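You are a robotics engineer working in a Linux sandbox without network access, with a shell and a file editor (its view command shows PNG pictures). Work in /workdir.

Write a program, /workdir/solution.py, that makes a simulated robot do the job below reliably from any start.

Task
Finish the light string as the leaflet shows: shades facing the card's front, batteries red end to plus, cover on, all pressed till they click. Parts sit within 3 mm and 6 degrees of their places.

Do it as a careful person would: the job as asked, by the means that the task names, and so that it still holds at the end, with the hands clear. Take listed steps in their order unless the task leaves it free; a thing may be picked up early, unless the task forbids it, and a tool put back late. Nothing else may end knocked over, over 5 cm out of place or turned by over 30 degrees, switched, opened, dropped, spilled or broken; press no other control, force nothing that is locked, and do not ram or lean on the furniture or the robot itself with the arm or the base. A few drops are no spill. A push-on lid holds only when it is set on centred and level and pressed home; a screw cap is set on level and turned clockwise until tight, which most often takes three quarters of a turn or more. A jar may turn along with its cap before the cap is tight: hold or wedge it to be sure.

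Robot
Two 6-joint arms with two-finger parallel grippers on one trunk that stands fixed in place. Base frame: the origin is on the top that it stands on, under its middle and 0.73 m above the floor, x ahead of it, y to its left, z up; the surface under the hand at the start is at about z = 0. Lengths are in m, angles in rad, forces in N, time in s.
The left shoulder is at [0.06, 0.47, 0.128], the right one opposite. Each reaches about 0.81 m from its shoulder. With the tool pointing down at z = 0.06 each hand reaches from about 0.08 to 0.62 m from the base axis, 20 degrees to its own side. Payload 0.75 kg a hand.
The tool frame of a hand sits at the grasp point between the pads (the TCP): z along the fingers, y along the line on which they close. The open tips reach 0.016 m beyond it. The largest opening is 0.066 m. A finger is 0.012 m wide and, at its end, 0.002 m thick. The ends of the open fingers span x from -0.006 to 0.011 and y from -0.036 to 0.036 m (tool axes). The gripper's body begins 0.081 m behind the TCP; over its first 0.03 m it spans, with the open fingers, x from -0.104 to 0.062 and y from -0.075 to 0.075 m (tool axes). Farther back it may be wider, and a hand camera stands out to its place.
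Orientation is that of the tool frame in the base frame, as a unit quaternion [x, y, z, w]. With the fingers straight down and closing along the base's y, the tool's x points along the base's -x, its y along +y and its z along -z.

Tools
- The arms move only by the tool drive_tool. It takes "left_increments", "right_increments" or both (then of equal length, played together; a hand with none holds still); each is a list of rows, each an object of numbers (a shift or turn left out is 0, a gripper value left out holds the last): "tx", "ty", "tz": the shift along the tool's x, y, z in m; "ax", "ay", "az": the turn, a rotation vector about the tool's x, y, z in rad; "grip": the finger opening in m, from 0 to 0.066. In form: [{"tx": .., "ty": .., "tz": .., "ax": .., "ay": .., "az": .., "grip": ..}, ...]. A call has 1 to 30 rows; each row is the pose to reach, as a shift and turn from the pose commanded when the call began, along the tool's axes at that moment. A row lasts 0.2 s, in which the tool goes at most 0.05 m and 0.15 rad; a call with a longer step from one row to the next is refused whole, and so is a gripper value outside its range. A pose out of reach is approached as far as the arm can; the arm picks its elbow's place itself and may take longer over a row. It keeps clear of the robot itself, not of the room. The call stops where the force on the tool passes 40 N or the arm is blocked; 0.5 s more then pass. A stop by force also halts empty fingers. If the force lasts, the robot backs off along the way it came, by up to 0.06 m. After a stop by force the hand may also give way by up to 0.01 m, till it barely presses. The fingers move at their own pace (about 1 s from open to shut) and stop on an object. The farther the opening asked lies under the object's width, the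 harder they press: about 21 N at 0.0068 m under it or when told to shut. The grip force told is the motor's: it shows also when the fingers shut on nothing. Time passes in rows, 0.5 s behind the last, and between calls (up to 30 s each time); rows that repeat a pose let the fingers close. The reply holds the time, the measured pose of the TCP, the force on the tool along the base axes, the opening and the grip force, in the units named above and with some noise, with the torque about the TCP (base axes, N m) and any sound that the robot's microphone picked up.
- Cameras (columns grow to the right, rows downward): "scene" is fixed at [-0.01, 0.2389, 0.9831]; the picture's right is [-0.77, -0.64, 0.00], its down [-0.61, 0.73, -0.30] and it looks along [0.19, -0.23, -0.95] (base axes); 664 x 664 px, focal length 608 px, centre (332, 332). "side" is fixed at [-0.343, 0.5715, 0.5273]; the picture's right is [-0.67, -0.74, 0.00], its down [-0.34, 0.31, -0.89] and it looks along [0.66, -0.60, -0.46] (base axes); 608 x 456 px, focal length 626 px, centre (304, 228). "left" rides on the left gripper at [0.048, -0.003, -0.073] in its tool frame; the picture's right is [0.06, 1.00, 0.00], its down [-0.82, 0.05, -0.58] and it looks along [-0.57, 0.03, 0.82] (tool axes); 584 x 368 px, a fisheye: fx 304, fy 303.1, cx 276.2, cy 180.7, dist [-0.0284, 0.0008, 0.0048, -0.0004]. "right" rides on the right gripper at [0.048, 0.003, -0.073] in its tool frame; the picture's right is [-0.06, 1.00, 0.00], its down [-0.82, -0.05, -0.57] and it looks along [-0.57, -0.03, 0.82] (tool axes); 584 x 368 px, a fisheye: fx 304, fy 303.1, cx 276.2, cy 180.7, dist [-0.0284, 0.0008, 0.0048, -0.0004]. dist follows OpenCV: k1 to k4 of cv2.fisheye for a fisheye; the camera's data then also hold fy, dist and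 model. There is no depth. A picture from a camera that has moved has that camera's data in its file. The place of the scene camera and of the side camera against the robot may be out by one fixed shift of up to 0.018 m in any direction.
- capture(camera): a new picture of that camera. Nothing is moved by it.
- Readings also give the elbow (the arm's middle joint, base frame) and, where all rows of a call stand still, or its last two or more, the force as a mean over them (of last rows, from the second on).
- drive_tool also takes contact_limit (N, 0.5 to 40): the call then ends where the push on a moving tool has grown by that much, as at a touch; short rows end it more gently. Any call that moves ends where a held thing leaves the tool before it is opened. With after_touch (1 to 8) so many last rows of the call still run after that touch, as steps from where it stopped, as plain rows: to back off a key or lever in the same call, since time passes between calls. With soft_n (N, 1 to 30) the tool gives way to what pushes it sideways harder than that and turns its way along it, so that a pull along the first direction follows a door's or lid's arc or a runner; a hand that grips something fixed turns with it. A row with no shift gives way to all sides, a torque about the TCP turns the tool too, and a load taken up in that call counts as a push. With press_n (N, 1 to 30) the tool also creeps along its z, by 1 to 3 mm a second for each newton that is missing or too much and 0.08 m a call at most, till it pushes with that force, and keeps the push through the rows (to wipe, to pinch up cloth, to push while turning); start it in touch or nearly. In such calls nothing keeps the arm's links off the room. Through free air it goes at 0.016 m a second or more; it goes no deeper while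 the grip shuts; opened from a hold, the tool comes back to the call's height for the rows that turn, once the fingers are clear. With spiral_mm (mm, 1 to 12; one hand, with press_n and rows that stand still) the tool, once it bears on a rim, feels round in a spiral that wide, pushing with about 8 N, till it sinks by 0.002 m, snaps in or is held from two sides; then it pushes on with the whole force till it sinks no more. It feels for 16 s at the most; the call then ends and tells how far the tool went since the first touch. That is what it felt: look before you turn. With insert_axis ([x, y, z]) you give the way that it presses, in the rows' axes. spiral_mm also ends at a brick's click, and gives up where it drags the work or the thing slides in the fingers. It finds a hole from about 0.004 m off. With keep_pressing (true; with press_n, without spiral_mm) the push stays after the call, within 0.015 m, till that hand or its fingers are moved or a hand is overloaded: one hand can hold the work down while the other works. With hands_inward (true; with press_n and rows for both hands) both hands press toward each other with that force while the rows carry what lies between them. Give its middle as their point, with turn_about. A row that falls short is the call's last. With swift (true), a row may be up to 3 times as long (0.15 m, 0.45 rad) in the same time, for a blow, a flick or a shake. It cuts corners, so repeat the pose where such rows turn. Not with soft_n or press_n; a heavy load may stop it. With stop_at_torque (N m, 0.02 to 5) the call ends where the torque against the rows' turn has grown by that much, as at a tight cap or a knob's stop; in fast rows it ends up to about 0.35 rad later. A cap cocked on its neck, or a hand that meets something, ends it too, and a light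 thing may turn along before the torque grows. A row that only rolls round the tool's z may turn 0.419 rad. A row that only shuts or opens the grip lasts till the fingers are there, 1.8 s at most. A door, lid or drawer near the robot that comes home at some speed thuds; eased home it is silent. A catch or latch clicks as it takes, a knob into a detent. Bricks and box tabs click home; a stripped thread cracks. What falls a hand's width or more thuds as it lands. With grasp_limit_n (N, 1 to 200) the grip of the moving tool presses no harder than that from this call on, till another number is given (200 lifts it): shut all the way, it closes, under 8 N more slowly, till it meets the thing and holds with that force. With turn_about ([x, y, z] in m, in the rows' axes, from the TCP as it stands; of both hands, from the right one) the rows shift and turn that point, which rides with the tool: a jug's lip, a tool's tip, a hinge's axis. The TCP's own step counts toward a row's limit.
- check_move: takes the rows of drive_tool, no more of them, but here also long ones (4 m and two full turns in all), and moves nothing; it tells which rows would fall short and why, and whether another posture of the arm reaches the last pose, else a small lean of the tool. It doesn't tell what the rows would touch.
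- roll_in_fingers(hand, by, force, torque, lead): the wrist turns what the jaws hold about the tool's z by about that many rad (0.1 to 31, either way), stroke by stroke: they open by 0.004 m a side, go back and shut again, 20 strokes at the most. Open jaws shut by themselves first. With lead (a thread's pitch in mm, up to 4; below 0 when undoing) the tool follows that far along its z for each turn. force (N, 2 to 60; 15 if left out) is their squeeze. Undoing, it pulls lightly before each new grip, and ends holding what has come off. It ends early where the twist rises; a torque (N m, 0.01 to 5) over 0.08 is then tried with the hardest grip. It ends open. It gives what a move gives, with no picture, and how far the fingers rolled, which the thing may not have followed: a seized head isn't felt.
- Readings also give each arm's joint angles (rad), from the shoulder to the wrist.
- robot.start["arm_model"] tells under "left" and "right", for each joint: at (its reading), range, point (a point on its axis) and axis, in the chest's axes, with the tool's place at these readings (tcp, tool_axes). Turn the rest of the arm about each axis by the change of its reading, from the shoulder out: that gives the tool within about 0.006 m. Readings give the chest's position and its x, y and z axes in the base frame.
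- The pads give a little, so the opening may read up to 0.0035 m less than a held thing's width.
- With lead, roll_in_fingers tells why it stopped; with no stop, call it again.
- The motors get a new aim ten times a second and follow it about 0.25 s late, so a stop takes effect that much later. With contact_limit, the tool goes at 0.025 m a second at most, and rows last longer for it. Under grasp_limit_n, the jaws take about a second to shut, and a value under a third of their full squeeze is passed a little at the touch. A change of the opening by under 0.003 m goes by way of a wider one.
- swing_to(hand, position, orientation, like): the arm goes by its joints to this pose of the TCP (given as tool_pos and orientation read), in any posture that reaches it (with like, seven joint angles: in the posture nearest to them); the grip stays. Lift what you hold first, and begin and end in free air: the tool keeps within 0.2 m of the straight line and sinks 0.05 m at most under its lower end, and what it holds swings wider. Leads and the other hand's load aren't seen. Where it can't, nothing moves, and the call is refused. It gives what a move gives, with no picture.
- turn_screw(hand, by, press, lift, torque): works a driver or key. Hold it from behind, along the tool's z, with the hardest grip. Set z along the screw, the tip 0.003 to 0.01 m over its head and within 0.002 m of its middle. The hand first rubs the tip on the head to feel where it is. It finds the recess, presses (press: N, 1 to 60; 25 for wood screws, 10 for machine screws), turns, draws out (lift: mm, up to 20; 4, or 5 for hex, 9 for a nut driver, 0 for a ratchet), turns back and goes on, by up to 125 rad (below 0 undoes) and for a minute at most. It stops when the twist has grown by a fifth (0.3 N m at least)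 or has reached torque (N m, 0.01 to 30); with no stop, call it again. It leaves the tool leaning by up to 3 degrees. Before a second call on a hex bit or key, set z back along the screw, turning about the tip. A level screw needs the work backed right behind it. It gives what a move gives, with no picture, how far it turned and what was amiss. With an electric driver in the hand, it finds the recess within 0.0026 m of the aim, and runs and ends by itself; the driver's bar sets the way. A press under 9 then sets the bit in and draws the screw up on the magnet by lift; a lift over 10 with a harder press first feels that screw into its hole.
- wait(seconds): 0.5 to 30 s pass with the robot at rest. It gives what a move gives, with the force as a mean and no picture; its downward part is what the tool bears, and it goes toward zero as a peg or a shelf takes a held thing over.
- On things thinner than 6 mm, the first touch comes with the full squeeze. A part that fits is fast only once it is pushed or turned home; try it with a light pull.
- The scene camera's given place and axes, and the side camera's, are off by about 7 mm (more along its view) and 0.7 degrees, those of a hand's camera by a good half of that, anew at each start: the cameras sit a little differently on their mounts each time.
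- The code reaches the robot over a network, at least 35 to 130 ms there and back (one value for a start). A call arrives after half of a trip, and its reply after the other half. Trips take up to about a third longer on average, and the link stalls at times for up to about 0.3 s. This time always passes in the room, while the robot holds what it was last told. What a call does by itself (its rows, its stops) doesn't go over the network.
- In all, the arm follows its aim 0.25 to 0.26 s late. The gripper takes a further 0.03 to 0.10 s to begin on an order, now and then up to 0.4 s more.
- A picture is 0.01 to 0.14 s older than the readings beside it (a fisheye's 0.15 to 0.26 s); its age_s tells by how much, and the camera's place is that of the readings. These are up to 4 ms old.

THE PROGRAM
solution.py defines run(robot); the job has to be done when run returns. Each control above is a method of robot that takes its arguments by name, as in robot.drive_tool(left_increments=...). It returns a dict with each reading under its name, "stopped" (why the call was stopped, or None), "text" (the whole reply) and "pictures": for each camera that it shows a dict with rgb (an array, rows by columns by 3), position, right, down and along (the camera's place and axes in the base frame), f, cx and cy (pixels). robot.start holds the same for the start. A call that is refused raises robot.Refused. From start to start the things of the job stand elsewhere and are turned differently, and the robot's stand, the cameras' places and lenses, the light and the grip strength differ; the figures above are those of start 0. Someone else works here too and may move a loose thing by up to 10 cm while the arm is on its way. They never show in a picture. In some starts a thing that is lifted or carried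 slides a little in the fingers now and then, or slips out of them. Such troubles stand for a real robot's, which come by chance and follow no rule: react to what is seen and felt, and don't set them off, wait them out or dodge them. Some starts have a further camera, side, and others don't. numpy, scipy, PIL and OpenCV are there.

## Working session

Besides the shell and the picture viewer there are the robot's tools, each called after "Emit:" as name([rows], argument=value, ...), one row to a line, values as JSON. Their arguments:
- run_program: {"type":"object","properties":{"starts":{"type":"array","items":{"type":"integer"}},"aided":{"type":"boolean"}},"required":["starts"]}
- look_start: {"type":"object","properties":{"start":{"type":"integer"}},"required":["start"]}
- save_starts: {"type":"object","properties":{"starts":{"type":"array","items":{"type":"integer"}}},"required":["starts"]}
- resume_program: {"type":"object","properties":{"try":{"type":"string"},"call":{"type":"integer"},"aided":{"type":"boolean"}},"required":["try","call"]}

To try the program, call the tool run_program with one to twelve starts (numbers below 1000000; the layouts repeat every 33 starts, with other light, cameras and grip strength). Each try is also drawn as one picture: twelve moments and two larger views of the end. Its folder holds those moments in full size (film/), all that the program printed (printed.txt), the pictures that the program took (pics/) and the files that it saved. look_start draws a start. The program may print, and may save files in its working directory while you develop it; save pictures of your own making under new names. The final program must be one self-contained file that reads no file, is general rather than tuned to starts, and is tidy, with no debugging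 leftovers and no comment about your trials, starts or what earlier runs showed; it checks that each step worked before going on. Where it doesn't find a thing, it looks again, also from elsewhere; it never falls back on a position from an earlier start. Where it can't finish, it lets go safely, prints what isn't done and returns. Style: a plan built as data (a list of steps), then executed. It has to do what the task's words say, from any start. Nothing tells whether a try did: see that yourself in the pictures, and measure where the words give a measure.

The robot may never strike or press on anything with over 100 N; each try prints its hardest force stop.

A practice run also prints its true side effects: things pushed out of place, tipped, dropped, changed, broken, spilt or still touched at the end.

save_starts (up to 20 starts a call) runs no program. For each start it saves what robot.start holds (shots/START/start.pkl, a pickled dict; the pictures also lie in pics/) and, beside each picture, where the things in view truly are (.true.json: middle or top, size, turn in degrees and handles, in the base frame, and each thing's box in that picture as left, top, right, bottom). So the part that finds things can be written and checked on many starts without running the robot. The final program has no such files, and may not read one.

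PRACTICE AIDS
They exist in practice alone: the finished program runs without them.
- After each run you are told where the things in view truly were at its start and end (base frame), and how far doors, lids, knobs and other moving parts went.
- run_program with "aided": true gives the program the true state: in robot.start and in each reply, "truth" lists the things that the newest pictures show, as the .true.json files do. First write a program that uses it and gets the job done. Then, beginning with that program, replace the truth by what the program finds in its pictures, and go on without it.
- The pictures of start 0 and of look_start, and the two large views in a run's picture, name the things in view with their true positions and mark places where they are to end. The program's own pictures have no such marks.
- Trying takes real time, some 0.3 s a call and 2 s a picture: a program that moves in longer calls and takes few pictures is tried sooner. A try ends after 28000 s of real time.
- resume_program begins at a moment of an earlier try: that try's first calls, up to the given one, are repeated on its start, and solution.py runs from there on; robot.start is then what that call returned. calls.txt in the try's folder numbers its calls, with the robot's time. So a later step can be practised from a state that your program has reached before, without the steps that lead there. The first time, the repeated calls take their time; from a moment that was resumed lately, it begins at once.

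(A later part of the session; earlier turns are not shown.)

```bash
cd /workdir; cat src/c_card.py src/d_arm.py
```

```text
# ---------------------------------------------------------------- the card

CARD_TOP = 0.010
CARD_FIELD = np.array([0.057, 0.187])  # half sizes of the dark field inside the orange border
RING_RADIUS = 0.017
BULBS = np.array([[-0.022 * (-1) ** k, 0.160 - 0.046 * k, 0.0] for k in range(6)])  # x runs from the front back
BOX = np.array([0.0, -0.1385, 0.0])
PRINT_COLOURS = (is_orange, is_white, is_purple, is_red)


def card_edges():
    """Points on the rims of the rings, the border and the plus label: normals toward the dark field, colour numbers."""
    round_ = flat(np.arange(48) * np.pi / 24)
    parts = [(bulb + RING_RADIUS * round_, round_, k % 3) for k, bulb in enumerate(BULBS)]
    for middle, half, sense, colour in ((0.0, CARD_FIELD, -1, 0), (-0.178, (0.0242, 0.006), 1, 3)):
        for side in (-1, 1):
            for axis in (0, 1):
                along = np.arange(0.003 - half[1 - axis], half[1 - axis] - 0.002, 0.003)
                points = np.zeros((len(along), 3))
                points[:, axis], points[:, 1 - axis] = side * half[axis], along
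                parts.append((points + [0, middle, 0], np.tile(sense * side * np.eye(3)[axis], (len(along), 1)), colour))
    points, outward = (np.vstack([part[i] for part in parts]) for i in (0, 1))
    return points, np.cross(UP, outward), outward, np.concatenate([[k] * len(p) for p, _, k in parts])


CARD_EDGES = card_edges()


def match_card(view, card, span, yaws, scales=(1.0,), cell=0.003):
    """The card near a guess, from a match of its colours seen from above. Returns its pose and its apparent scale."""
    points, colour, seen = view.from_above(card.p, 0.21 + span, cell)
    dark = is_navy(colour)
    layers = np.dstack([test(colour) & seen & ~dark for test in PRINT_COLOURS[:3]] + [dark & seen]).astype(np.float32)
    margin = round(span / cell)
    square = points[margin:-margin, margin:-margin] - card.p
    best = (0.0, card, 1.0)
    for yaw in card.yaw + np.asarray(yaws):
        for scale in scales:
            x = square @ turn(UP * yaw) / scale
            inner = (abs(x[..., :2]) < CARD_FIELD).all(-1)
            rim = (abs(x[..., :2]) < CARD_FIELD + 0.012).all(-1) & ~inner
            pattern = inner[..., None] * [-0.3, -0.3, -0.3, 0.1] + rim[..., None] * [0, 0, 0, -0.5]
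            for k, bulb in enumerate(BULBS):
                d = np.linalg.norm(x - bulb, axis=-1)
                pattern[d < RING_RADIUS] = [0, 0, 0, -0.5]
                pattern[(d < RING_RADIUS) & (d > 0.010), k % 3] = 1
            response = cv2.matchTemplate(layers, pattern.astype(np.float32), cv2.TM_CCORR)
            _, score, _, (j, i) = cv2.minMaxLoc(response / scale ** 2)
            if score > best[0]:
                best = (score, upright(card.p + [(i - margin) * cell, (j - margin) * cell, 0], yaw), scale)
    return best[1:]


def track_card(view, card, sigma, reaches):
    """Fits the camera's pose to the card's edges. Returns it with the count of edge points and their information."""
    points, tangents, outward, colours = CARD_EDGES
    points, tangents, outward = card @ points, tangents @ card.R.T, outward @ card.R.T
    rows = np.arange(len(points))
    pose = view.pose
    for reach in reaches:
        u, n = view.normals(points, tangents, outward, pose)
        found, w = view.edges(u, n, reach, brightness, 9, outside=is_navy,
                              inside=lambda c: np.stack([test(c) for test in PRINT_COLOURS])[colours, rows])
        seen = (w > 0) & view.shows(u - 2 * n)
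        pose, e, info = refine(pose, lambda at: ((view.pixels(points[seen], at) - found[seen]) * n[seen]).sum(1),
                               view.pose, sigma, reach / 5, 3)
    return pose, int((abs(e) < 0.7).sum()), info


# ---------------------------------------------------------------- the arms

JOINTS = [0, 1, 3, 4, 5, 6]
PLAY = np.array([4.5, 9.5, 7.5, 3.0, 1.5, 4.0]) * 1e-3  # rad by which a joint's friction holds it behind its aim
ERROR_SIZES = np.array([0.008, 0.008, 0.008, 0.025, 0.025, 0.04]  # the joints' zeros
                       + [0.006] * 2  # sag of shoulder and elbow
                       + [0.006, 0.006, 0.02] + [0.02, 0.02, 0.006]  # turn and shift of the arm's foot
                       + [0.008] * 2 + [0.0015] * 2)  # tilt and shift of the fingers on the wrist
OPEN = 0.066
TOUCH = 4.5  # N
PAD_X, TIP_Z = 0.0032, 0.0168  # the middle of the fingertips in the tool frame
FINGER_TIP = np.array([[0.0081, 0.0, TIP_Z], [-0.0016, 0.0, TIP_Z], [0.0081, 0.0021, TIP_Z]])
FINGER_EDGES = (  # start, direction, outward side, stretch and count for the outline's straight edges
    (FINGER_TIP[0], [-1, 0, 0], [0, 0, 1], (0.0012, 0.0085), 6),
    (FINGER_TIP[1], [-0.168, 0, -1], [-1, 0, 0], (0.002, 0.045), 14),
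    (FINGER_TIP[2], [0.238, 0.305, -1], [0, 1, 0.3], (0.002, 0.020), 14))


def finger_edges(width):
    points, tangents, outward = [], [], []
    for mirror in ([1, -1, 1], [1, 1, 1]):
        for start, way, out, stretch, count in FINGER_EDGES:
            points.append((start + [0, width / 2, 0] + np.linspace(*stretch, count)[:, None] * way) * mirror)
            tangents.append(np.tile(np.multiply(way, mirror), (count, 1)))
            outward.append(np.tile(np.multiply(out, mirror), (count, 1)))
    return np.vstack(points), np.vstack(tangents), np.vstack(outward)


class Arm:
    """One arm: its kinematics, its aim, and the estimate of where it truly is for what it reads."""

    def __init__(self, robot, name):
        self.robot, self.name = robot, name
        self.model = robot.start["arm_model"][name]
        self.chest = np.array(robot.start["chest position"])
        self.shoulder = self.chest + self.model["point"][1]
        self.sense = self.model["axis"][0][2]
        self.limits = np.array(self.model["range"])[JOINTS]
        self.note(robot.start)
        self.aim, self.bias = self.q.copy(), np.zeros(6)
        self.lens = self.nominal = self.read.inv() @ View(robot.start["pictures"][name]).given
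        self.errors, self.sightings = np.zeros(len(ERROR_SIZES)), []
        self.load = None  # the part in the fingers, with its pose in the tool frame

    # kinematics of the readings

    def chain(self, q):
        """The tool's pose for these joint readings, and the joints' axes and places."""
        moved, axes, places = Pose(np.eye(3), self.chest), [], []
        for j, angle in zip(JOINTS, q):
            axis, point = unit(np.array(self.model["axis"][j])), np.array(self.model["point"][j])
            axes.append(moved.R @ axis)
            places.append(moved @ point)
            R = turn(axis * (angle - self.model["at"][j]))
            moved = moved @ Pose(R, point - R @ point)
        u, _, vt = np.linalg.svd(np.array(self.model["tool_axes"]).T)
        return moved @ Pose(u @ vt, np.array(self.model["tcp"])), np.array(axes), np.array(places)

    def jacobian(self, q):
        pose, axes, places = self.chain(q)
        return pose, np.vstack([axes.T, np.cross(axes, pose.p - places).T])

    def solve(self, pose, q=None):
        """Joint readings for a read pose with the elbow up, or None if it is out of reach."""
        if q is None:
            bearing = heading(pose.p - self.shoulder)
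            q = np.array([self.sense * bearing, 0.0, 1.6, 0.0, 1.5, self.sense * wrap(bearing - pose.yaw)])
        for _ in range(30):
            now, J = self.jacobian(q)
            miss = pose.minus(now)
            if abs(miss).max() < 1e-6:
                return q
            step = np.linalg.solve(J.T @ J + 1e-6 * np.eye(6), J.T @ miss)
            q = q + step / max(1, abs(step).max() / 0.4)
        return None

    def note(self, reply):
        self.reply = reply
        self.read = Pose(Rotation.from_quat(reply[self.name + "_orientation"]).as_matrix(),
                         np.array(reply[self.name + "_tool_pos"]))
        rough = np.array(reply[self.name + "_joint angles"])[JOINTS]
        exact = self.solve(self.read, rough)
        self.q = rough if exact is None else exact
        self.width = reply[self.name + "_gripper_width"]
        self.force = np.array(reply[self.name + "_force"])

    # from readings to the truth

    def error_terms(self, q):
        """The true tool's turn and shift for each unit of the errors listed in ERROR_SIZES."""
        pose, J = self.jacobian(q)
        sag = J[:, 1:3] * J[5, 1:3] / 0.3
        base = np.eye(6)
        base[3:, :3] = np.cross(np.eye(3), pose.p - self.shoulder).T
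        return np.hstack([J, sag, base, np.kron(np.eye(2), pose.R[:, :2])])

    def true(self, read=None, q=None):
        read, q = (self.read, self.q) if read is None else (read, q)
        return read.nudged(self.error_terms(q) @ self.errors)

    @property
    def foot(self):
        """Where the arm stands on the table."""
        return (self.shoulder + self.errors[11:14]) * [1, 1, 0]

    def joints_for(self, pose):
        """The joint readings at which the tool truly is at this pose, or None."""
        q = self.solve(pose)
        for _ in range(2):
            if q is not None:
                off = self.error_terms(q) @ self.errors
                q = self.solve(Pose(turn(-off[:3]) @ pose.R, pose.p - off[3:]), q)
        inside = q is not None and (q > self.limits[:, 0] + 0.03).all() and (q < self.limits[:, 1] - 0.03).all()
        return q if inside else None

    def learn(self, read, q, seen, info):
        """Takes in that the tool was seen at one pose while it read another; nearby sightings count most."""
        self.sightings.append((q, self.error_terms(q), seen.minus(read), np.linalg.inv(info + np.eye(6))))
        normal, right = np.diag(1 / ERROR_SIZES ** 2), np.zeros(len(ERROR_SIZES))
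        for age, (then, terms, off, spread) in enumerate(reversed(self.sightings)):
            scatter = np.array([0.003] * 3 + [0.0007] * 3) * (0.3 + min(2 * np.linalg.norm(then - q), 1) + 0.1 * age)
            weight = np.linalg.inv(spread + np.diag(scatter ** 2))
            normal += terms.T @ weight @ terms
            right += terms.T @ weight @ off
        self.errors = np.linalg.solve(normal, right)

    def find_fingers(self, view):
        """Finds the camera's true place on the hand from the outline of the open fingers."""
        view.clear[:] = 1
        points, tangents, outward = finger_edges(self.width)
        _, n = view.normals(points, tangents, outward, self.nominal)
        shifts = np.stack(np.meshgrid(*[np.arange(-0.014, 0.0141, 0.001)] * 3), -1).reshape(-1, 3)
        u = view.pixels(points - shifts[:, None], self.nominal)
        shade = cv2.GaussianBlur(np.log(brightness(view.rgb) + 15), (0, 0), 1.2)
        contrast = (view.sample(u + 2.5 * n, shade) - view.sample(u - 2.5 * n, shade)).clip(-0.3, 0.7).mean(1)
        lens = self.nominal.shifted(shifts[contrast.argmax()])
        for reach in (5, 3, 2):
            u, n = view.normals(points, tangents, outward, lens)
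            found, w = view.edges(u, n, reach, lambda c: -brightness(c), 15)
            lens, e, _ = refine(lens, lambda at: w * ((view.pixels(points, at) - found) * n).sum(1),
                                self.nominal, [0.003] * 3 + [0.01] * 3, reach / 4)
        if (w * (abs(e) < 0.7)).mean() < 0.75:
            return False
        self.lens = lens
        return True

    def finger_mask(self, view):
        """1 where the picture is clear of the fingers."""
        mask = np.ones(view.rgb.shape[:2], np.uint8)
        s = np.linspace(0, 1, 12)[:, None]
        outline = np.array([FINGER_TIP[1] + [-0.0126, 0, -0.075], FINGER_TIP[1], FINGER_TIP[0], FINGER_TIP[2],
                            FINGER_TIP[2] + [0.0095, 0.0122, -0.04], [0.02, 0.06, -0.03], [-0.03, 0.06, -0.07]])
        outline = np.vstack([a + s * (b - a) for a, b in zip(outline, np.roll(outline, -1, 0))])
        for mirror in ([1, -1, 1], [1, 1, 1]):
            u = view.pixels((outline + [0, self.width / 2, 0]) * mirror, self.lens)
            cv2.fillPoly(mask, [u.round().astype(np.int32)], 0)
        return cv2.erode(mask, np.ones((3, 3), np.uint8)).astype(np.float32)

    def look(self):
        view = View(self.robot.capture(camera=self.name)["pictures"][self.name])
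        view.clear = self.finger_mask(view)
        view.read = view.given @ self.nominal.inv()
        q = self.solve(view.read, self.q)
        view.q = self.q if q is None else q
        view.pose = self.true(view.read, view.q) @ self.lens
        return view

    # motion

    def rows(self, poses, grip=None):
        """Rows that lead through these read poses."""
        back, rows = self.chain(self.aim)[0].inv(), []
        for pose in poses:
            step = back @ pose
            rows.append(dict(zip(("tx", "ty", "tz", "ax", "ay", "az"), map(float, np.r_[step.p, rotvec(step.R)]))))
            if grip is not None:
                rows[-1]["grip"] = float(grip)
        return rows

    def drive(self, aims, grip=None, touching=False):
        """Plays joint aims, one a row, and comes to rest; learns in free air how far the joints sag."""
        before = self.q
        rows = self.rows([self.chain(aim)[0] for aim in aims], grip)
        reply = self.robot.drive_tool(**{self.name + "_increments": rows + 2 * rows[-1:]})
        self.note(reply)
        moved = self.q - before
        if reply["stopped"] or "out of reach" in reply["text"]:
            self.aim, self.bias = self.q.copy(), np.zeros(6)
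            raise Trouble(f"the {self.name} hand was stopped: {reply['stopped'] or 'out of reach'}")
        self.aim = np.array(aims[-1])
        if not touching:
            lag = self.aim - self.q
            self.bias = np.where(abs(moved) > 0.004, lag - PLAY * np.sign(moved),
                                 np.clip(self.bias, lag - 1.5 * PLAY, lag + 1.5 * PLAY))

    def lead(self, q, start=None):
        """The aim that brings the joints to rest at q, past their friction."""
        way = q - (self.q if start is None else start)
        return q + self.bias + PLAY * np.clip(way / 0.001, -1, 1)

    def path(self, start, goal, pace=0.035):
        """Joint readings along a straight line of the tool, which turns the way its wrist allows; or None."""
        a, b = self.chain(start)[0], self.chain(goal)[0]
        swing = self.sense * ((goal[0] - goal[5]) - (start[0] - start[5]))
        tilt = rotvec(turn(-UP * swing) @ b.R @ a.R.T)
        count = int(np.ceil(max(np.linalg.norm(b.p - a.p) / pace, (abs(swing) + np.linalg.norm(tilt)) / 0.125, 1)))
        path = [start]
        for s in np.arange(1, count + 1) / count:
            q = self.solve(Pose(turn(UP * swing * s) @ turn(tilt * s) @ a.R, a.p + s * (b.p - a.p)), path[-1])
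            if q is None or (q < self.limits[:, 0]).any() or (q > self.limits[:, 1]).any():
                return None
            path.append(q)
        return path

    def follow(self, path, grip=None, touching=False):
        for first in range(0, len(path) - 1, 24):
            part = path[first:first + 25]
            self.drive([self.lead(b, a) for a, b in zip(part, part[1:])], grip, touching)

    def go(self, pose, grip=None, pace=0.025, tolerance=None, touching=False):
        """Moves the true tool straight to a pose; with a tolerance (m), corrects until it rests that near."""
        goal = self.joints_for(pose)
        path = None if goal is None else self.path(self.q, goal, pace)
        if path is None:
            raise Trouble(f"the {self.name} hand does not reach {np.round(pose.p, 3)}")
        self.follow(path, grip, touching)
        if tolerance:
            self.settle(goal, tolerance)

    def tip_jacobian(self):
        J = self.jacobian(self.q)[1]
        J[3:] += np.cross(J[:3].T, self.read.R[:, 2] * TIP_Z).T
        return J

    def settle(self, goal, tolerance, tries=6):
        """Corrects the fingertips' place, leaving stiff joints alone where the wrist can make up for them."""
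        weights = np.array([0.04, 0.04, 0.06, 1, 1, 0.4]) / tolerance
        for _ in range(tries):
            A = self.tip_jacobian() * weights[:, None]
            miss = A @ (goal - self.q)
            if np.linalg.norm(miss) < 1:
                break
            for free in ([4], [3, 4], [3, 4, 5], [0, 3, 4, 5], [0, 1, 3, 4, 5], [0, 2, 3, 4, 5], range(6)):
                step = np.zeros(6)
                step[free] = np.linalg.lstsq(A[:, free], miss, rcond=None)[0]
                if np.linalg.norm(A @ step - miss) < 0.7:
                    break
            self.drive([np.where(step != 0, self.lead(self.q + step), self.aim)])

    def lower(self, goal, force, light=None, step=0.002):
        """Steps down toward a pose, held in line by the wrist, until a snap is heard or the push reaches the force.

        Higher above the goal than light (m), a mere touch ends it. Returns whether it snapped, and the height left.
        """
        top = self.true().p[2] - goal.p[2]
        origin, start, rest = self.joints_for(goal.shifted(UP * top)), self.q, self.aim
        trim, free, left = np.zeros(6), None, top
        for count, height in enumerate(np.arange(top - step, -0.035, -step)):
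            way = self.joints_for(goal.shifted(UP * height)) - origin
            aim = np.where([0, 1, 1, 0, 1, 0], self.lead(start + way, start + way - 1e3 * way), rest + way)
            self.drive([aim + trim], touching=True)
            miss = goal @ [0, 0, TIP_Z] - self.true() @ [0, 0, TIP_Z]
            left = -miss[2]
            if count == 1:
                free = self.force[2]
            push = 0 if free is None else self.force[2] - free
            if self.snaps():
                return True, left
            if push > (TOUCH if light is not None and left > light else force):
                break
            if push < TOUCH and np.linalg.norm(miss[:2]) > 0.0004:
                trim[3:5] += 0.7 * np.linalg.solve(self.tip_jacobian()[3:5, 3:5], miss[:2])
                trim = trim.clip(-0.015, 0.015)
        return False, left

    def snaps(self):
        return sum(line.count("snap") + line.count("click") for line in self.reply["text"].splitlines()
                   if line.startswith("heard"))

    def ease(self):
        """Stops pushing, without moving."""
        self.drive([self.q + self.bias], touching=True)

    def grip(self, width):
        self.drive([self.aim], width, touching=True)
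```

```bash
cd /workdir; cat src/e_parts.py
```

```text
# ---------------------------------------------------------------- the parts

def lathe(profile, count=60):
    """Points on a body of revolution about z, from (radius, height) pairs in mm."""
    round_ = flat(np.arange(count) * 2 * np.pi / count)
    return np.vstack([r * round_ + z * UP for r, z in profile]) / 1000


def rod(radius, start, end):
    """Points on a cylinder that lies on the table along y, in mm."""
    return lathe([(radius, start), (radius, end)])[:, [0, 2, 1]] + UP * radius / 1000


def block(x, y, low, high):
    return np.array([[i * x, j * y, z] for i in (-1, 1) for j in (-1, 1) for z in (low, high)]) / 1000


def is_ghostly(c):
    """How much less yellow than the table around it each place of a view from above is, from 0 to 1."""
    plain = is_white(c) & (brightness(c) > 0.55 * np.percentile(brightness(c), 80))
    blue = np.log((c[..., 2] + 3) / (c[..., 1] + 3))
    plain &= abs(blue - np.median(blue[plain])) < 0.11 if plain.any() else False
    around = cv2.blur(blue * plain, (41, 41)) / (cv2.blur(plain.astype(np.float32), (41, 41)) + 1e-3)
    return plain * ((blue - around) / 0.04).clip(0, 1)


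@dataclass(eq=False)
class Kind:
    """A kind of part. Its frame lies in the middle of its underside and is parallel to the card's once it is fitted."""
    name: str
    count: int
    pieces: list  # convex pieces: points and colour test
    marks: list  # patches seen from above: colour test, place along y, half length, half width (none if round)
    level: float  # the height of those patches
    period: float  # the turn after which it is as good as before; 0 if any turn is
    waist: float  # the height at which it is gripped
    depth: float  # the place of that grip along the tool's z
    widths: tuple  # its width there, in the grip for fitting it and across that
    side: float = 0.0  # the hand's yaw against the part in the grip for fitting it
    leeway: tuple = (0.0,)  # the turns from that grip with which it can still be fitted
    grips: tuple = (0.0,)  # the turns from that grip with which it can be lifted
    lookalikes: tuple = ()  # the turns at which its patches look the same, unless they are round
    profile: list = ()  # (radius, height) in mm of a shade's body
    face: list = ()  # dark ovals on the -x side: bearing and half width in degrees, height and half height in mm
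    faint: bool = False

    def __post_init__(self):
        self.cloud = np.vstack([points for points, _ in self.pieces])
        self.extent = abs(self.cloud).max(0)

    def width(self, yaw):
        return self.widths[int(abs(np.sin(yaw)) > 0.7)]

    def grasp(self, yaw=0.0, pitch=0.0):
        """The tool's pose in the part's frame; with no yaw and pitch it is the grip for fitting the part."""
        tool = hanging(UP * self.waist, self.side + yaw, pitch)
        return tool.shifted(-tool.R @ [PAD_X, 0, self.depth])


PUMPKIN_BODY = [(19.8 * np.cos(a) ** 0.85, 16 + 16 * np.sign(a) * abs(np.sin(a)) ** 0.85) for a in np.linspace(-1.1, 1.3, 21)]
GHOST_BODY = [(18, 0), (16.5, 6), (15.7, 14)] + [(15.5 * np.cos(a), 28.5 + 15.5 * np.sin(a)) for a in np.linspace(0, 1.4, 12)]
CAULDRON_BODY = [(12, 0), (15.5, 4), (17.8, 9), (18.8, 15), (17.8, 29), (17.8, 32)]
FACED = dict(period=2 * np.pi, leeway=np.radians([0, 15, -15, 30, -30]), grips=np.radians(np.arange(0, 360, 15)))

PUMPKIN = Kind("pumpkin", 2, [(lathe(PUMPKIN_BODY), is_orange), (lathe([(2.9, 31.5), (2.7, 39)]), is_green)],
               [(is_orange, 0, 0.018, None)], level=0.018, waist=0.017, depth=0.006, widths=(0.040, 0.040),
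               profile=PUMPKIN_BODY, face=[(-26, 10, 21, 3), (26, 10, 21, 3), (0, 30, 9, 2)], **FACED)
GHOST = Kind("ghost", 2, [(lathe(GHOST_BODY), is_white)],
             [(is_ghostly, 0, 0.013, None)], level=0.031, waist=0.022, depth=0.006, widths=(0.032, 0.032),
             profile=GHOST_BODY, face=[(-20, 8, 29, 3), (20, 8, 29, 3), (0, 9, 20, 3)], faint=True, **FACED)
CAULDRON = Kind("cauldron", 2, [(lathe(CAULDRON_BODY), is_purple), (lathe([(14.4, 32), (14.4, 33)]), is_lime)],
                [(is_lime, 0, 0.014, None)], level=0.033, period=0, waist=0.017, depth=0.006, widths=(0.038, 0.038))
BATTERY = Kind("battery", 2, [(rod(7, -11, 25), is_blue), (rod(7, -24, -11), is_red)],
               [(is_blue, 0.007, 0.017, 0.006), (is_red, -0.018, 0.006, 0.006)], level=0.011, period=2 * np.pi,
               waist=0.007, depth=0.0128, widths=(0.014, 0.05), side=-np.pi / 2, leeway=(0, np.pi), grips=(0, np.pi),
               lookalikes=(0,))
COVER = Kind("cover", 1, [(block(29.5, 31.5, 0, 9), is_green), (block(5, 17, 20.9, 21), is_green)],
             [(is_green, 0, 0.030, 0.029)], level=0.008, period=np.pi, waist=0.016, depth=0.0125, widths=(0.010, 0.034),
             side=-np.pi / 2, grips=(0, np.pi / 2), lookalikes=(0, np.pi / 2))
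KINDS = (PUMPKIN, GHOST, CAULDRON, BATTERY, COVER)


def spot(view, kind, middle, half, cell=0.002):
    """What looks like this kind of part in a square of the table: (score from 0 to 1, pose), best first."""
    points, colour, seen = view.from_above([middle[0], middle[1], kind.level], half, cell)
    ticks = np.arange(-28, 29) * cell
    x, y = np.meshgrid(ticks, ticks, indexing="ij")
    layers = [(mark[0](colour) * seen).astype(np.float32) for mark in kind.marks]
    yaws = [0.0] if kind.marks[0][3] is None else np.arange(0, kind.period, np.pi / 24)
    responses = np.ones((len(yaws),) + seen.shape, np.float32)
    for response, yaw in zip(responses, yaws):
        across, along = x * np.cos(yaw) + y * np.sin(yaw), y * np.cos(yaw) - x * np.sin(yaw)
        for layer, (_, place, length, width) in zip(layers, kind.marks):
            out = (np.hypot(x, y) - length if width is None
                   else np.maximum(abs(along - place) - length, abs(across) - width))
            inner, band = out < 0, (out > 0.004) & (out < 0.014)
            np.minimum(response, cv2.filter2D(layer, -1, inner / inner.sum() - 1.5 * band / band.sum()), out=response)
    best = responses.max(0)
    peaks = np.argwhere((best == cv2.dilate(best, np.ones((13, 13), np.uint8))) & (best > 0.2))
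    found = []
    for i, j in sorted(peaks, key=lambda ij: -best[tuple(ij)]):
        pose = upright(points[i, j] * [1, 1, 0], yaws[responses[:, i, j].argmax()])
        if all(np.linalg.norm(pose.p - other.p) > 0.02 for _, other in found):
            found.append((float(best[i, j]), pose))
    return found


def outline(view, cloud, pose):
    """Points on a convex piece's outline in the part's frame, with tangents and outward directions."""
    eye, middle = pose.inv() @ view.pose.p, cloud.mean(0)
    axes = np.linalg.svd((middle - eye)[None])[2]
    seen = (cloud - eye) @ axes.T
    seen = seen[:, 1:] / abs(seen[:, :1])
    hull = cv2.convexHull((seen * 1000).astype(np.float32), returnPoints=False)[:, 0]
    hull = np.r_[hull, hull[0]]
    run = np.r_[0, np.cumsum(np.linalg.norm(np.diff(seen[hull], axis=0), axis=1))]
    at = np.linspace(0, run[-1], int(np.clip(run[-1] * view.f[0] / 3, 24, 120)), endpoint=False)
    before, points, after = (np.stack([np.interp(at + d, run[:-1], c, period=run[-1]) for c in cloud[hull[:-1]].T], 1)
                             for d in (-0.003, 0, 0.003))
    return points, unit(after - before), unit(points - middle)


def fit_outline(view, kind, guess, sigma, reaches):
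    """Fits a part's pose to its outline. Returns it with the share of the outline in view that was found."""
    pose = guess
    for reach in reaches:
        matches, in_view = [], 0
        for cloud, test in kind.pieces:
            points, tangents, outward = outline(view, cloud, pose)
            u, n = view.normals(pose @ points, tangents @ pose.R.T, outward @ pose.R.T)
            found, w = view.edges(u, n, reach, tint, 4 if kind.faint else 6, inside=test)
            matches.append((points[w > 0], found[w > 0], n[w > 0]))
            in_view += (view.shows(u + 3 * n) & view.shows(u - 3 * n)).sum()
        points, found, n = (np.vstack(column) for column in zip(*matches))
        if len(points) < 10:
            return guess, 0.0
        pose, e, _ = refine(pose, lambda at: ((view.pixels(at @ points) - found) * n).sum(1),
                            guess, sigma, max(reach / 4, 1.0), 3)
    return pose, (abs(e) < 1.2).sum() / max(in_view, 30)


def unwrap(view, kind, pose):
    """A shade's side by height and degree from its -x side: heights in mm, darkness, and how squarely it is seen."""
    radii, heights = np.array(kind.profile).T
    z = np.arange(4, heights.max() - 3, 0.5)
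    r = np.interp(z, heights, radii)
    round_ = -flat(np.radians(np.arange(360)))
    points = pose @ ((r[:, None, None] * round_ + z[:, None, None] * UP) / 1000)
    normals = unit(round_ - np.gradient(r, z)[:, None, None] * UP) @ pose.R.T
    at = view.pixels(points)
    weight = ((normals * unit(view.pose.p - points)).sum(-1) - 0.12).clip(0, 0.4) * view.shows(at)
    light = view.sample(at)[..., 0] + 5
    plain = cv2.morphologyEx(light, cv2.MORPH_CLOSE, np.ones((21, 31), np.uint8))
    return z, ((0.85 - light / plain) / 0.3).clip(0, 1), weight


def find_face(view, kind, pose):
    """Turns a shade's pose about its axis to match the face. Returns it with how much of a face shows, from 0 to 1."""
    z, dark, weight = unwrap(view, kind, pose)
    bearing = wrap(np.arange(360), 360)
    face = np.any([np.hypot((bearing - b) / db, (z[:, None] - h) / dh) < 1 for b, db, h, dh in kind.face], 0)
    face = cv2.GaussianBlur(face.astype(np.float32), (1, 0), 0, sigmaY=2)

    def overlap(a, b):
        return np.fft.irfft(np.fft.rfft(a) * np.fft.rfft(b).conj()).sum(0)

    gain = overlap(2 * weight * dark, face) - overlap(weight, face ** 2)
    best = gain.argmax()
    near = np.arange(best - 6, best + 7)
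    top = (gain[near % 360] - 0.85 * gain[best]).clip(0) + 1e-9
    return pose @ upright([0, 0, 0], np.radians(top @ near / top.sum())), gain[best] / overlap(weight, face ** 2).max()
```

```bash
cd /workdir; cat src/f_room.py src/h_plan.py src/dev.py
```

```text
# ---------------------------------------------------------------- the room

LEAN = 0.47  # of the leaflet
SHEET = np.array([[0, 1, 0], [np.sin(LEAN), 0, np.cos(LEAN)]])  # its directions: to the left and up
LEAFLET_INK = [(y, 0.193) for y in (0.15, 0.05, -0.05, -0.15)] + [(0.155, 0.04), (0.055, 0.04), (-0.05, 0.07), (-0.15, 0.068)]
LEAFLET_BLANK = [(y, v) for y in (0.15, 0.05, -0.05, -0.15) for v in (0.16, 0.228, 0.105)] + [(-0.05, 0.035), (-0.15, 0.035)]
TABLE_END = 0.615  # from the card's middle to the right; a wall may stand there


def match_leaflet(view, card):
    """The middle of the leaflet's lower edge, from where it is printed and where blank, and how well that matches."""
    light = brightness(view.rgb)
    ink = (light < 0.75 * cv2.morphologyEx(light, cv2.MORPH_CLOSE, np.ones((41, 41), np.uint8))).astype(np.float32)
    strokes = [np.array([(y + d, v) for y, v in marks for d in (-0.032, -0.016, 0, 0.016, 0.032)]) @ SHEET
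               for marks in (LEAFLET_INK, LEAFLET_BLANK)]
    places = np.mgrid[0.07:0.3:0.004, -0.25:0.25:0.008, 0:1].reshape(3, -1).T + card.p * [1, 1, 0]
    best = (0.0, upright(places[0] * [1, 0, 0]))
    for yaw in np.radians(np.arange(-24, 25, 2)):
        inked, blank = (view.sample(view.pixels(places[:, None] + s @ turn(UP * yaw).T), ink).mean(1) for s in strokes)
        score = inked - 1.5 * blank
        if score.max() > best[0]:
            best = (score.max(), upright(places[score.argmax()], yaw))
    return best[::-1]


def hand_points(width):
    """Points on the outside of the fingers and the gripper's body, in the tool frame."""
    fingers = [[x, side * (width / 2 + y), TIP_Z - back] for back in np.arange(0, 0.061, 0.01) for side in (-1, 1)
               for x in (-0.0016 - 0.168 * back, 0.0081 + 0.238 * back) for y in (0, 0.0021 + 0.305 * back)]
    corners = np.array([[-0.104, 0.03], [-0.04, 0.075], [0.025, 0.075], [0.065, 0.03]])
    corners = np.vstack([corners, corners[::-1] * [1, -1]])
    rim = np.vstack([a + s * (b - a) for a, b in zip(corners, np.roll(corners, -1, 0)) for s in (0, 0.25, 0.5, 0.75)])
    return np.vstack([fingers] + [np.c_[rim, np.full(len(rim), z)] for z in (-0.075, -0.115)])


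@dataclass(eq=False)
class Part:
    kind: Kind
    pose: Pose
    score: float = 1.0  # how sure it is that this is such a part
    studied: bool = False  # whether a hand camera has measured its place
    turned: bool = False  # whether it is known which way it is turned
    clicked: bool = False

    def solid(self):
        x, y, top = self.kind.extent
        return self.pose, *(((x, y), 0) if self.kind.lookalikes else ((0, 0), x)), self.pose.p[2] + top


class Room:
    """What is known of the table: the card, the leaflet, the parts, and how near a hand would come to them."""

    def __init__(self, card, leaflet):
        self.card, self.leaflet = card, leaflet
        self.loose, self.fitted, self.mistaken = [], [], []
        self.holder = (card, (0.077, 0.207), 0, CARD_TOP + 0.003)
        mast = upright([0, 0, 0])
        self.fixtures = [self.holder, (card @ upright(BOX), (0.0265, 0.0285), 0, CARD_TOP + 0.019),
                         (mast, (0, 0), 0.05, 0.07), (mast, (0, 0), 0.025, 1.0)]
        self.fixtures += [(card @ upright(bulb), (0, 0), 0.006, CARD_TOP + 0.029) for bulb in BULBS]

    @staticmethod
    def gaps(points, solid):
        """Distances from an upright solid, given by pose, half sizes, rounding and the height of its top."""
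        pose, half, radius, top = solid
        x = abs((points - pose.p) @ turn(UP * pose.yaw))[:, :2] - half
        side, over = np.linalg.norm(x.clip(0), axis=1) + x.max(1).clip(None, 0) - radius, points[:, 2] - top
        return np.where((side > 0) & (over > 0), np.hypot(side, over), np.maximum(side, over))

    def bounds(self, points):
        """Distances from the leaflet and the table's end."""
        x, y, z = (self.leaflet.inv() @ points).T
        leaflet = np.max([z * np.sin(LEAN) - x * np.cos(LEAN), abs(y) - 0.21, z - 0.265, x - 0.2], 0) - 0.012
        return np.minimum(leaflet, points[:, 1] - self.card.p[1] + TABLE_END)

    def solids(self, arm, but=None):
        base = [(upright(arm.foot), (0, 0), radius, top) for radius, top in ((0.11, 0.02), (0.08, 0.06), (0.06, 0.25))]
        return self.fixtures + base + [part.solid() for part in self.loose + self.fitted if part is not but]

    def clearance(self, arm, q, width, but=None, bounds_only=False):
        """How near the hand, its load and the elbow come to anything at these joint readings; below 0 if they can't."""
        if q is None:
            return -1.0
        tool = arm.true(arm.chain(q)[0], q)
        if np.linalg.norm((tool @ [0, 0, -0.12] - arm.foot)[:2]) < 0.155:
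            return -1.0
        points = tool @ hand_points(width)
        if arm.load and not bounds_only:
            points = np.vstack([points, tool @ arm.load.pose @ arm.load.kind.cloud[::7]])
        bearing = arm.sense * q[0]
        elbow = arm.foot + 0.4 * UP + (0.3 * np.sin(q[1]) - 0.018) * flat(bearing)
        least = self.bounds(np.vstack([points, elbow + 0.04 * flat(bearing + np.array([-1, 1]) * np.pi / 2)])).min()
        if bounds_only:
            return least
        return min(least, *(self.gaps(points, solid).min() for solid in self.solids(arm, but)))

    def allows(self, arm, tool, width=OPEN, margin=0.008, **options):
        return self.clearance(arm, arm.joints_for(tool), width, **options) > margin

    def sightings(self, view, kind, middle, half, least):
        """Parts of this kind that a view seems to show in a square of the table, off the card and the leaflet."""
        found = []
        for score, pose in spot(view, kind, middle, half):
            at = pose.p[None]
            if score > least and self.gaps(at, self.holder)[0] > -0.005 and self.bounds(at)[0] > -0.02:
                found.append(Part(kind, pose, score))
        return found

    def take_stock(self, view, middle, half):
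        """Adds the parts that a view shows and that aren't known yet."""
        view.hide(self.leaflet @ (np.mgrid[-0.22:0.23:0.04, 0:0.31:0.03].reshape(2, -1).T @ SHEET))
        for kind in KINDS:
            for part in self.sightings(view, kind, middle, half, 0.45):
                if not any(other.kind is kind and np.linalg.norm((other.pose.p - part.pose.p)[:2]) < 0.02
                           for other in self.loose + self.mistaken):
                    self.loose.append(part)

    def route(self, arm, goal, width):
        """Joint readings along a clear way to the goal: straight, else by way of a free place to turn; or None."""
        need = min(0.012, *(self.clearance(arm, q, width) - 0.002 for q in (arm.q, goal)))
        ways = [[]]
        for bearing, radius, height in product(arm.sense * np.array([(arm.q[0] + goal[0]) / 2, arm.q[0], goal[0]]),
                                               (0.3, 0.24, 0.38), (0.14,)):
            ways.append(hanging(arm.foot + radius * flat(bearing) + height * UP, bearing))
        for way in ways:
            stops = [arm.q, goal]
            if way:
                hub = arm.joints_for(way)
                if hub is None:
                    continue
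                stops[1:1] = [np.r_[hub[:5], q[5]] for q in stops]
            legs = [arm.path(a, b) for a, b in zip(stops, stops[1:])]
            if all(legs) and all(self.clearance(arm, q, width) > need for leg in legs for q in leg):
                return [arm.q] + [q for leg in legs for q in leg[1:]]
        return None


# ---------------------------------------------------------------- the plan

@dataclass
class Way:
    """How a kind of part is fitted. Heights count from where it sits in the end."""
    survey: tuple  # a shift from there to where the hand's camera sees enough of the card
    hover: float  # the height from which it is lowered step by step
    entered: float  # the height under which it has found its way
    force: float  # the most with which the grip pushes it
    push: float = 0.0  # the most with which the fingertips then press on it, if they do
    opening: float = 0.0  # how far the fingers open as they let go, if there is little room


ONTO_BULB = Way((0.025, 0, 0), hover=0.030, entered=0.006, force=14)
INTO_BOX = Way((0, -0.03, 0), hover=0.021, entered=0.008, force=5, push=16, opening=0.022)
ONTO_BOX = Way((0, -0.03, 0), hover=0.014, entered=0.004, force=8, push=22)

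PLAN = [
    ("find the card and the parts", Job.survey, ()),
    *((f"fit a {kind.name} on bulb {k + 1}", Job.fit, (kind, BULBS[k] + UP * 0.006, ONTO_BULB))
      for first, kind in enumerate((PUMPKIN, GHOST, CAULDRON)) for k in (first, first + 3)),
    ("fit the rear battery", Job.fit, (BATTERY, BOX + [0.015, 0, 0.0045], INTO_BOX)),
    ("fit the front battery", Job.fit, (BATTERY, BOX + [-0.015, 0, 0.0045], INTO_BOX)),
    ("fit the cover", Job.fit, (COVER, BOX + UP * 0.0125, ONTO_BOX)),
]
ATTEMPTS = 4


def attempt(job, name, action, arguments=()):
    """Runs one action and tells whether it worked."""
    try:
        action(job, *arguments)
        return True
    except (Trouble, job.robot.Refused) as trouble:
        print(f"{name}: {trouble}")
        return False


def run(robot):
    job = Job(robot)
    steps = list(PLAN)
    while steps:
        for _ in range(ATTEMPTS):
            if attempt(job, *steps[0]):
                print("done:", steps.pop(0)[0])
                break
            attempt(job, "make the hands free", Job.recover)
        else:
            break
    attempt(job, "take the hands away", Job.stand_clear)
    for name, _, _ in steps:
        print("NOT DONE:", name)


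# ======== dev harness
import pickle as _pk, traceback as _tb, time as _time, sys as _sys
np.set_printoptions(suppress=True, linewidth=170, precision=1)
class Rec:
    def __init__(s, robot):
        s._r=robot; s.start=robot.start; s.Refused=robot.Refused; s.log=[('start',{},robot.start)]; s.notes=[]; s.lines=[]
    def say(s,*a):
        s.lines.append(f'[{len(s.log)-1}] '+' '.join(map(str,a)))
    def __getattr__(s,k):
        def f(**kw):
            r=getattr(s._r,k)(**kw); s.log.append((k,kw,r))
            if k!='capture' and k!='check_move':
                ex=[x for x in r['text'].split('\n') if not x.startswith(('left_','right_','chest','clock','left joints','right joints'))]
                if ex: s.say('   ',ex)
            return r
        return f
    def save(s):
        for k,kw,r in s.log:
            for p in r.get('pictures',{}).values():
                if isinstance(p.get('rgb'),np.ndarray): p['png']=cv2.imencode('.png',p.pop('rgb'))[1]
        _pk.dump((s.log,s.notes),open('log.pkl','wb'))
        open('trace.txt','w').write('\n'.join(s.lines)+'\n')
_R=None
def _P(p): return (p.R.copy(),p.p.copy())
def _s(p): return f'{p.p*1000} yaw {np.degrees(wrap(p.yaw)):.1f}'
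def _hook(owner,name,after=None,before=None):
    g=globals(); f=g[name] if owner is None else getattr(owner,name)
    def w(*a,**k):
        c=before(*a,**k) if before else None
        r=f(*a,**k)
        if after: after(c,r,*a,**k)
        return r
    if owner is None: g[name]=w
    else: setattr(owner,name,w)
def _caller(): return _sys._getframe(3).f_code.co_name.replace('<genexpr>','locate')
def _look(c,v,arm):
    v.call=len(_R.log)-1; v.arm=arm.name
_hook(Arm,'look',_look)
def _fo(c,r,view,kind,guess,*a):
    _R.notes.append(dict(t='fit',call=getattr(view,'call',None),arm=getattr(view,'arm',None),kind=kind.name,cam=_P(view.pose),guess=_P(guess),pose=_P(r[0]),share=r[1],by=_caller(),clear=np.packbits(view.clear>0)))
    _R.say('   fit',_caller(),kind.name,'share %.2f'%r[1],'moved',r[0].minus(guess)*1000,'at',r[0].p*1000)
_hook(None,'fit_outline',_fo)
def _ff(c,r,view,kind,pose):
    _R.notes.append(dict(t='face',call=getattr(view,'call',None),arm=getattr(view,'arm',None),kind=kind.name,cam=_P(view.pose),pose=_P(r[0]),shown=r[1],clear=np.packbits(view.clear>0)))
    _R.say('   face shown %.2f'%r[1],'turn %.1f'%np.degrees(rotvec(pose.R.T@r[0].R)[2]),'yaw %.1f'%np.degrees(wrap(r[0].yaw)))
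_hook(None,'find_face',_ff)
def _tc(c,r,view,card,*a):
    _R.notes.append(dict(t='card',call=getattr(view,'call',len(_R.log)-1),arm=getattr(view,'arm',None),cam=_P(r[0]),prior=_P(view.pose),card=_P(card),count=r[1],info=r[2]))
    _R.say('   card',r[1],r[0].minus(view.pose)*1000)
_hook(None,'track_card',_tc)
_hook(None,'match_leaflet',lambda c,r,*a:_R.say('leaflet',_s(r[0]),'%.2f'%r[1]))
_hook(Arm,'find_fingers',lambda c,r,arm,v:_R.say('fingers',arm.name,r,arm.lens.minus(arm.nominal)*1000))
_hook(Room,'take_stock',lambda c,r,room,*a:_R.say('stock',[(p.kind.name[:3],round(p.score,2),(p.pose.p[:2]*1000).round().tolist()) for p in room.loose]))
def _low_b(arm,goal,*a,**k): return len(_R.log)
def _low(c,r,arm,goal,*a,**k):
    rows=[x[2] for x in _R.log[c:]]
    _R.say('  lower',r[0],'left %.1f'%(r[1]*1000),'miss',(goal@[0,0,TIP_Z]-arm.true()@[0,0,TIP_Z])*1000,'z',np.array([x[arm.name+'_tool_pos'][2] for x in rows])[-9:]*1000,'Fz',np.array([x[arm.name+'_force'][2] for x in rows]))
_hook(Arm,'lower',_low,_low_b)
_hook(Arm,'grip',lambda c,r,arm,w:_R.say('  grip',w,'->',arm.width))
for _n in ('study','pick','set_down','set_on','press','adjust','search','give_up','recover','park_'):
    if hasattr(Job,_n): _hook(Job,_n,before=(lambda n:lambda job,*a,**k:_R.say(n.upper(),*[x.name if hasattr(x,'name') else x.kind.name+' '+_s(x.pose) if isinstance(x,Part) else _s(x) if isinstance(x,Pose) else '' for x in a]))(_n))
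_hook(Job,'inspect',lambda c,r,*a:_R.say('INSPECT',r*1000))
_run=run
_print=print
def print(*a):
    _R.say('##',*a)
    if not str(a[0]).startswith('done'): _print(f'[{len(_R.log)-1}]',*a)
def run(robot):
    global _R
    _R=Rec(robot); t=_time.process_time()
    try: _run(_R)
    except Exception: _print(_tb.format_exc()[-1500:])
    finally:
        _print('calls',len(_R.log),'pics',sum(k=='capture' for k,_,_ in _R.log),'cpu %.0f'%(_time.process_time()-t)); _R.save()
```

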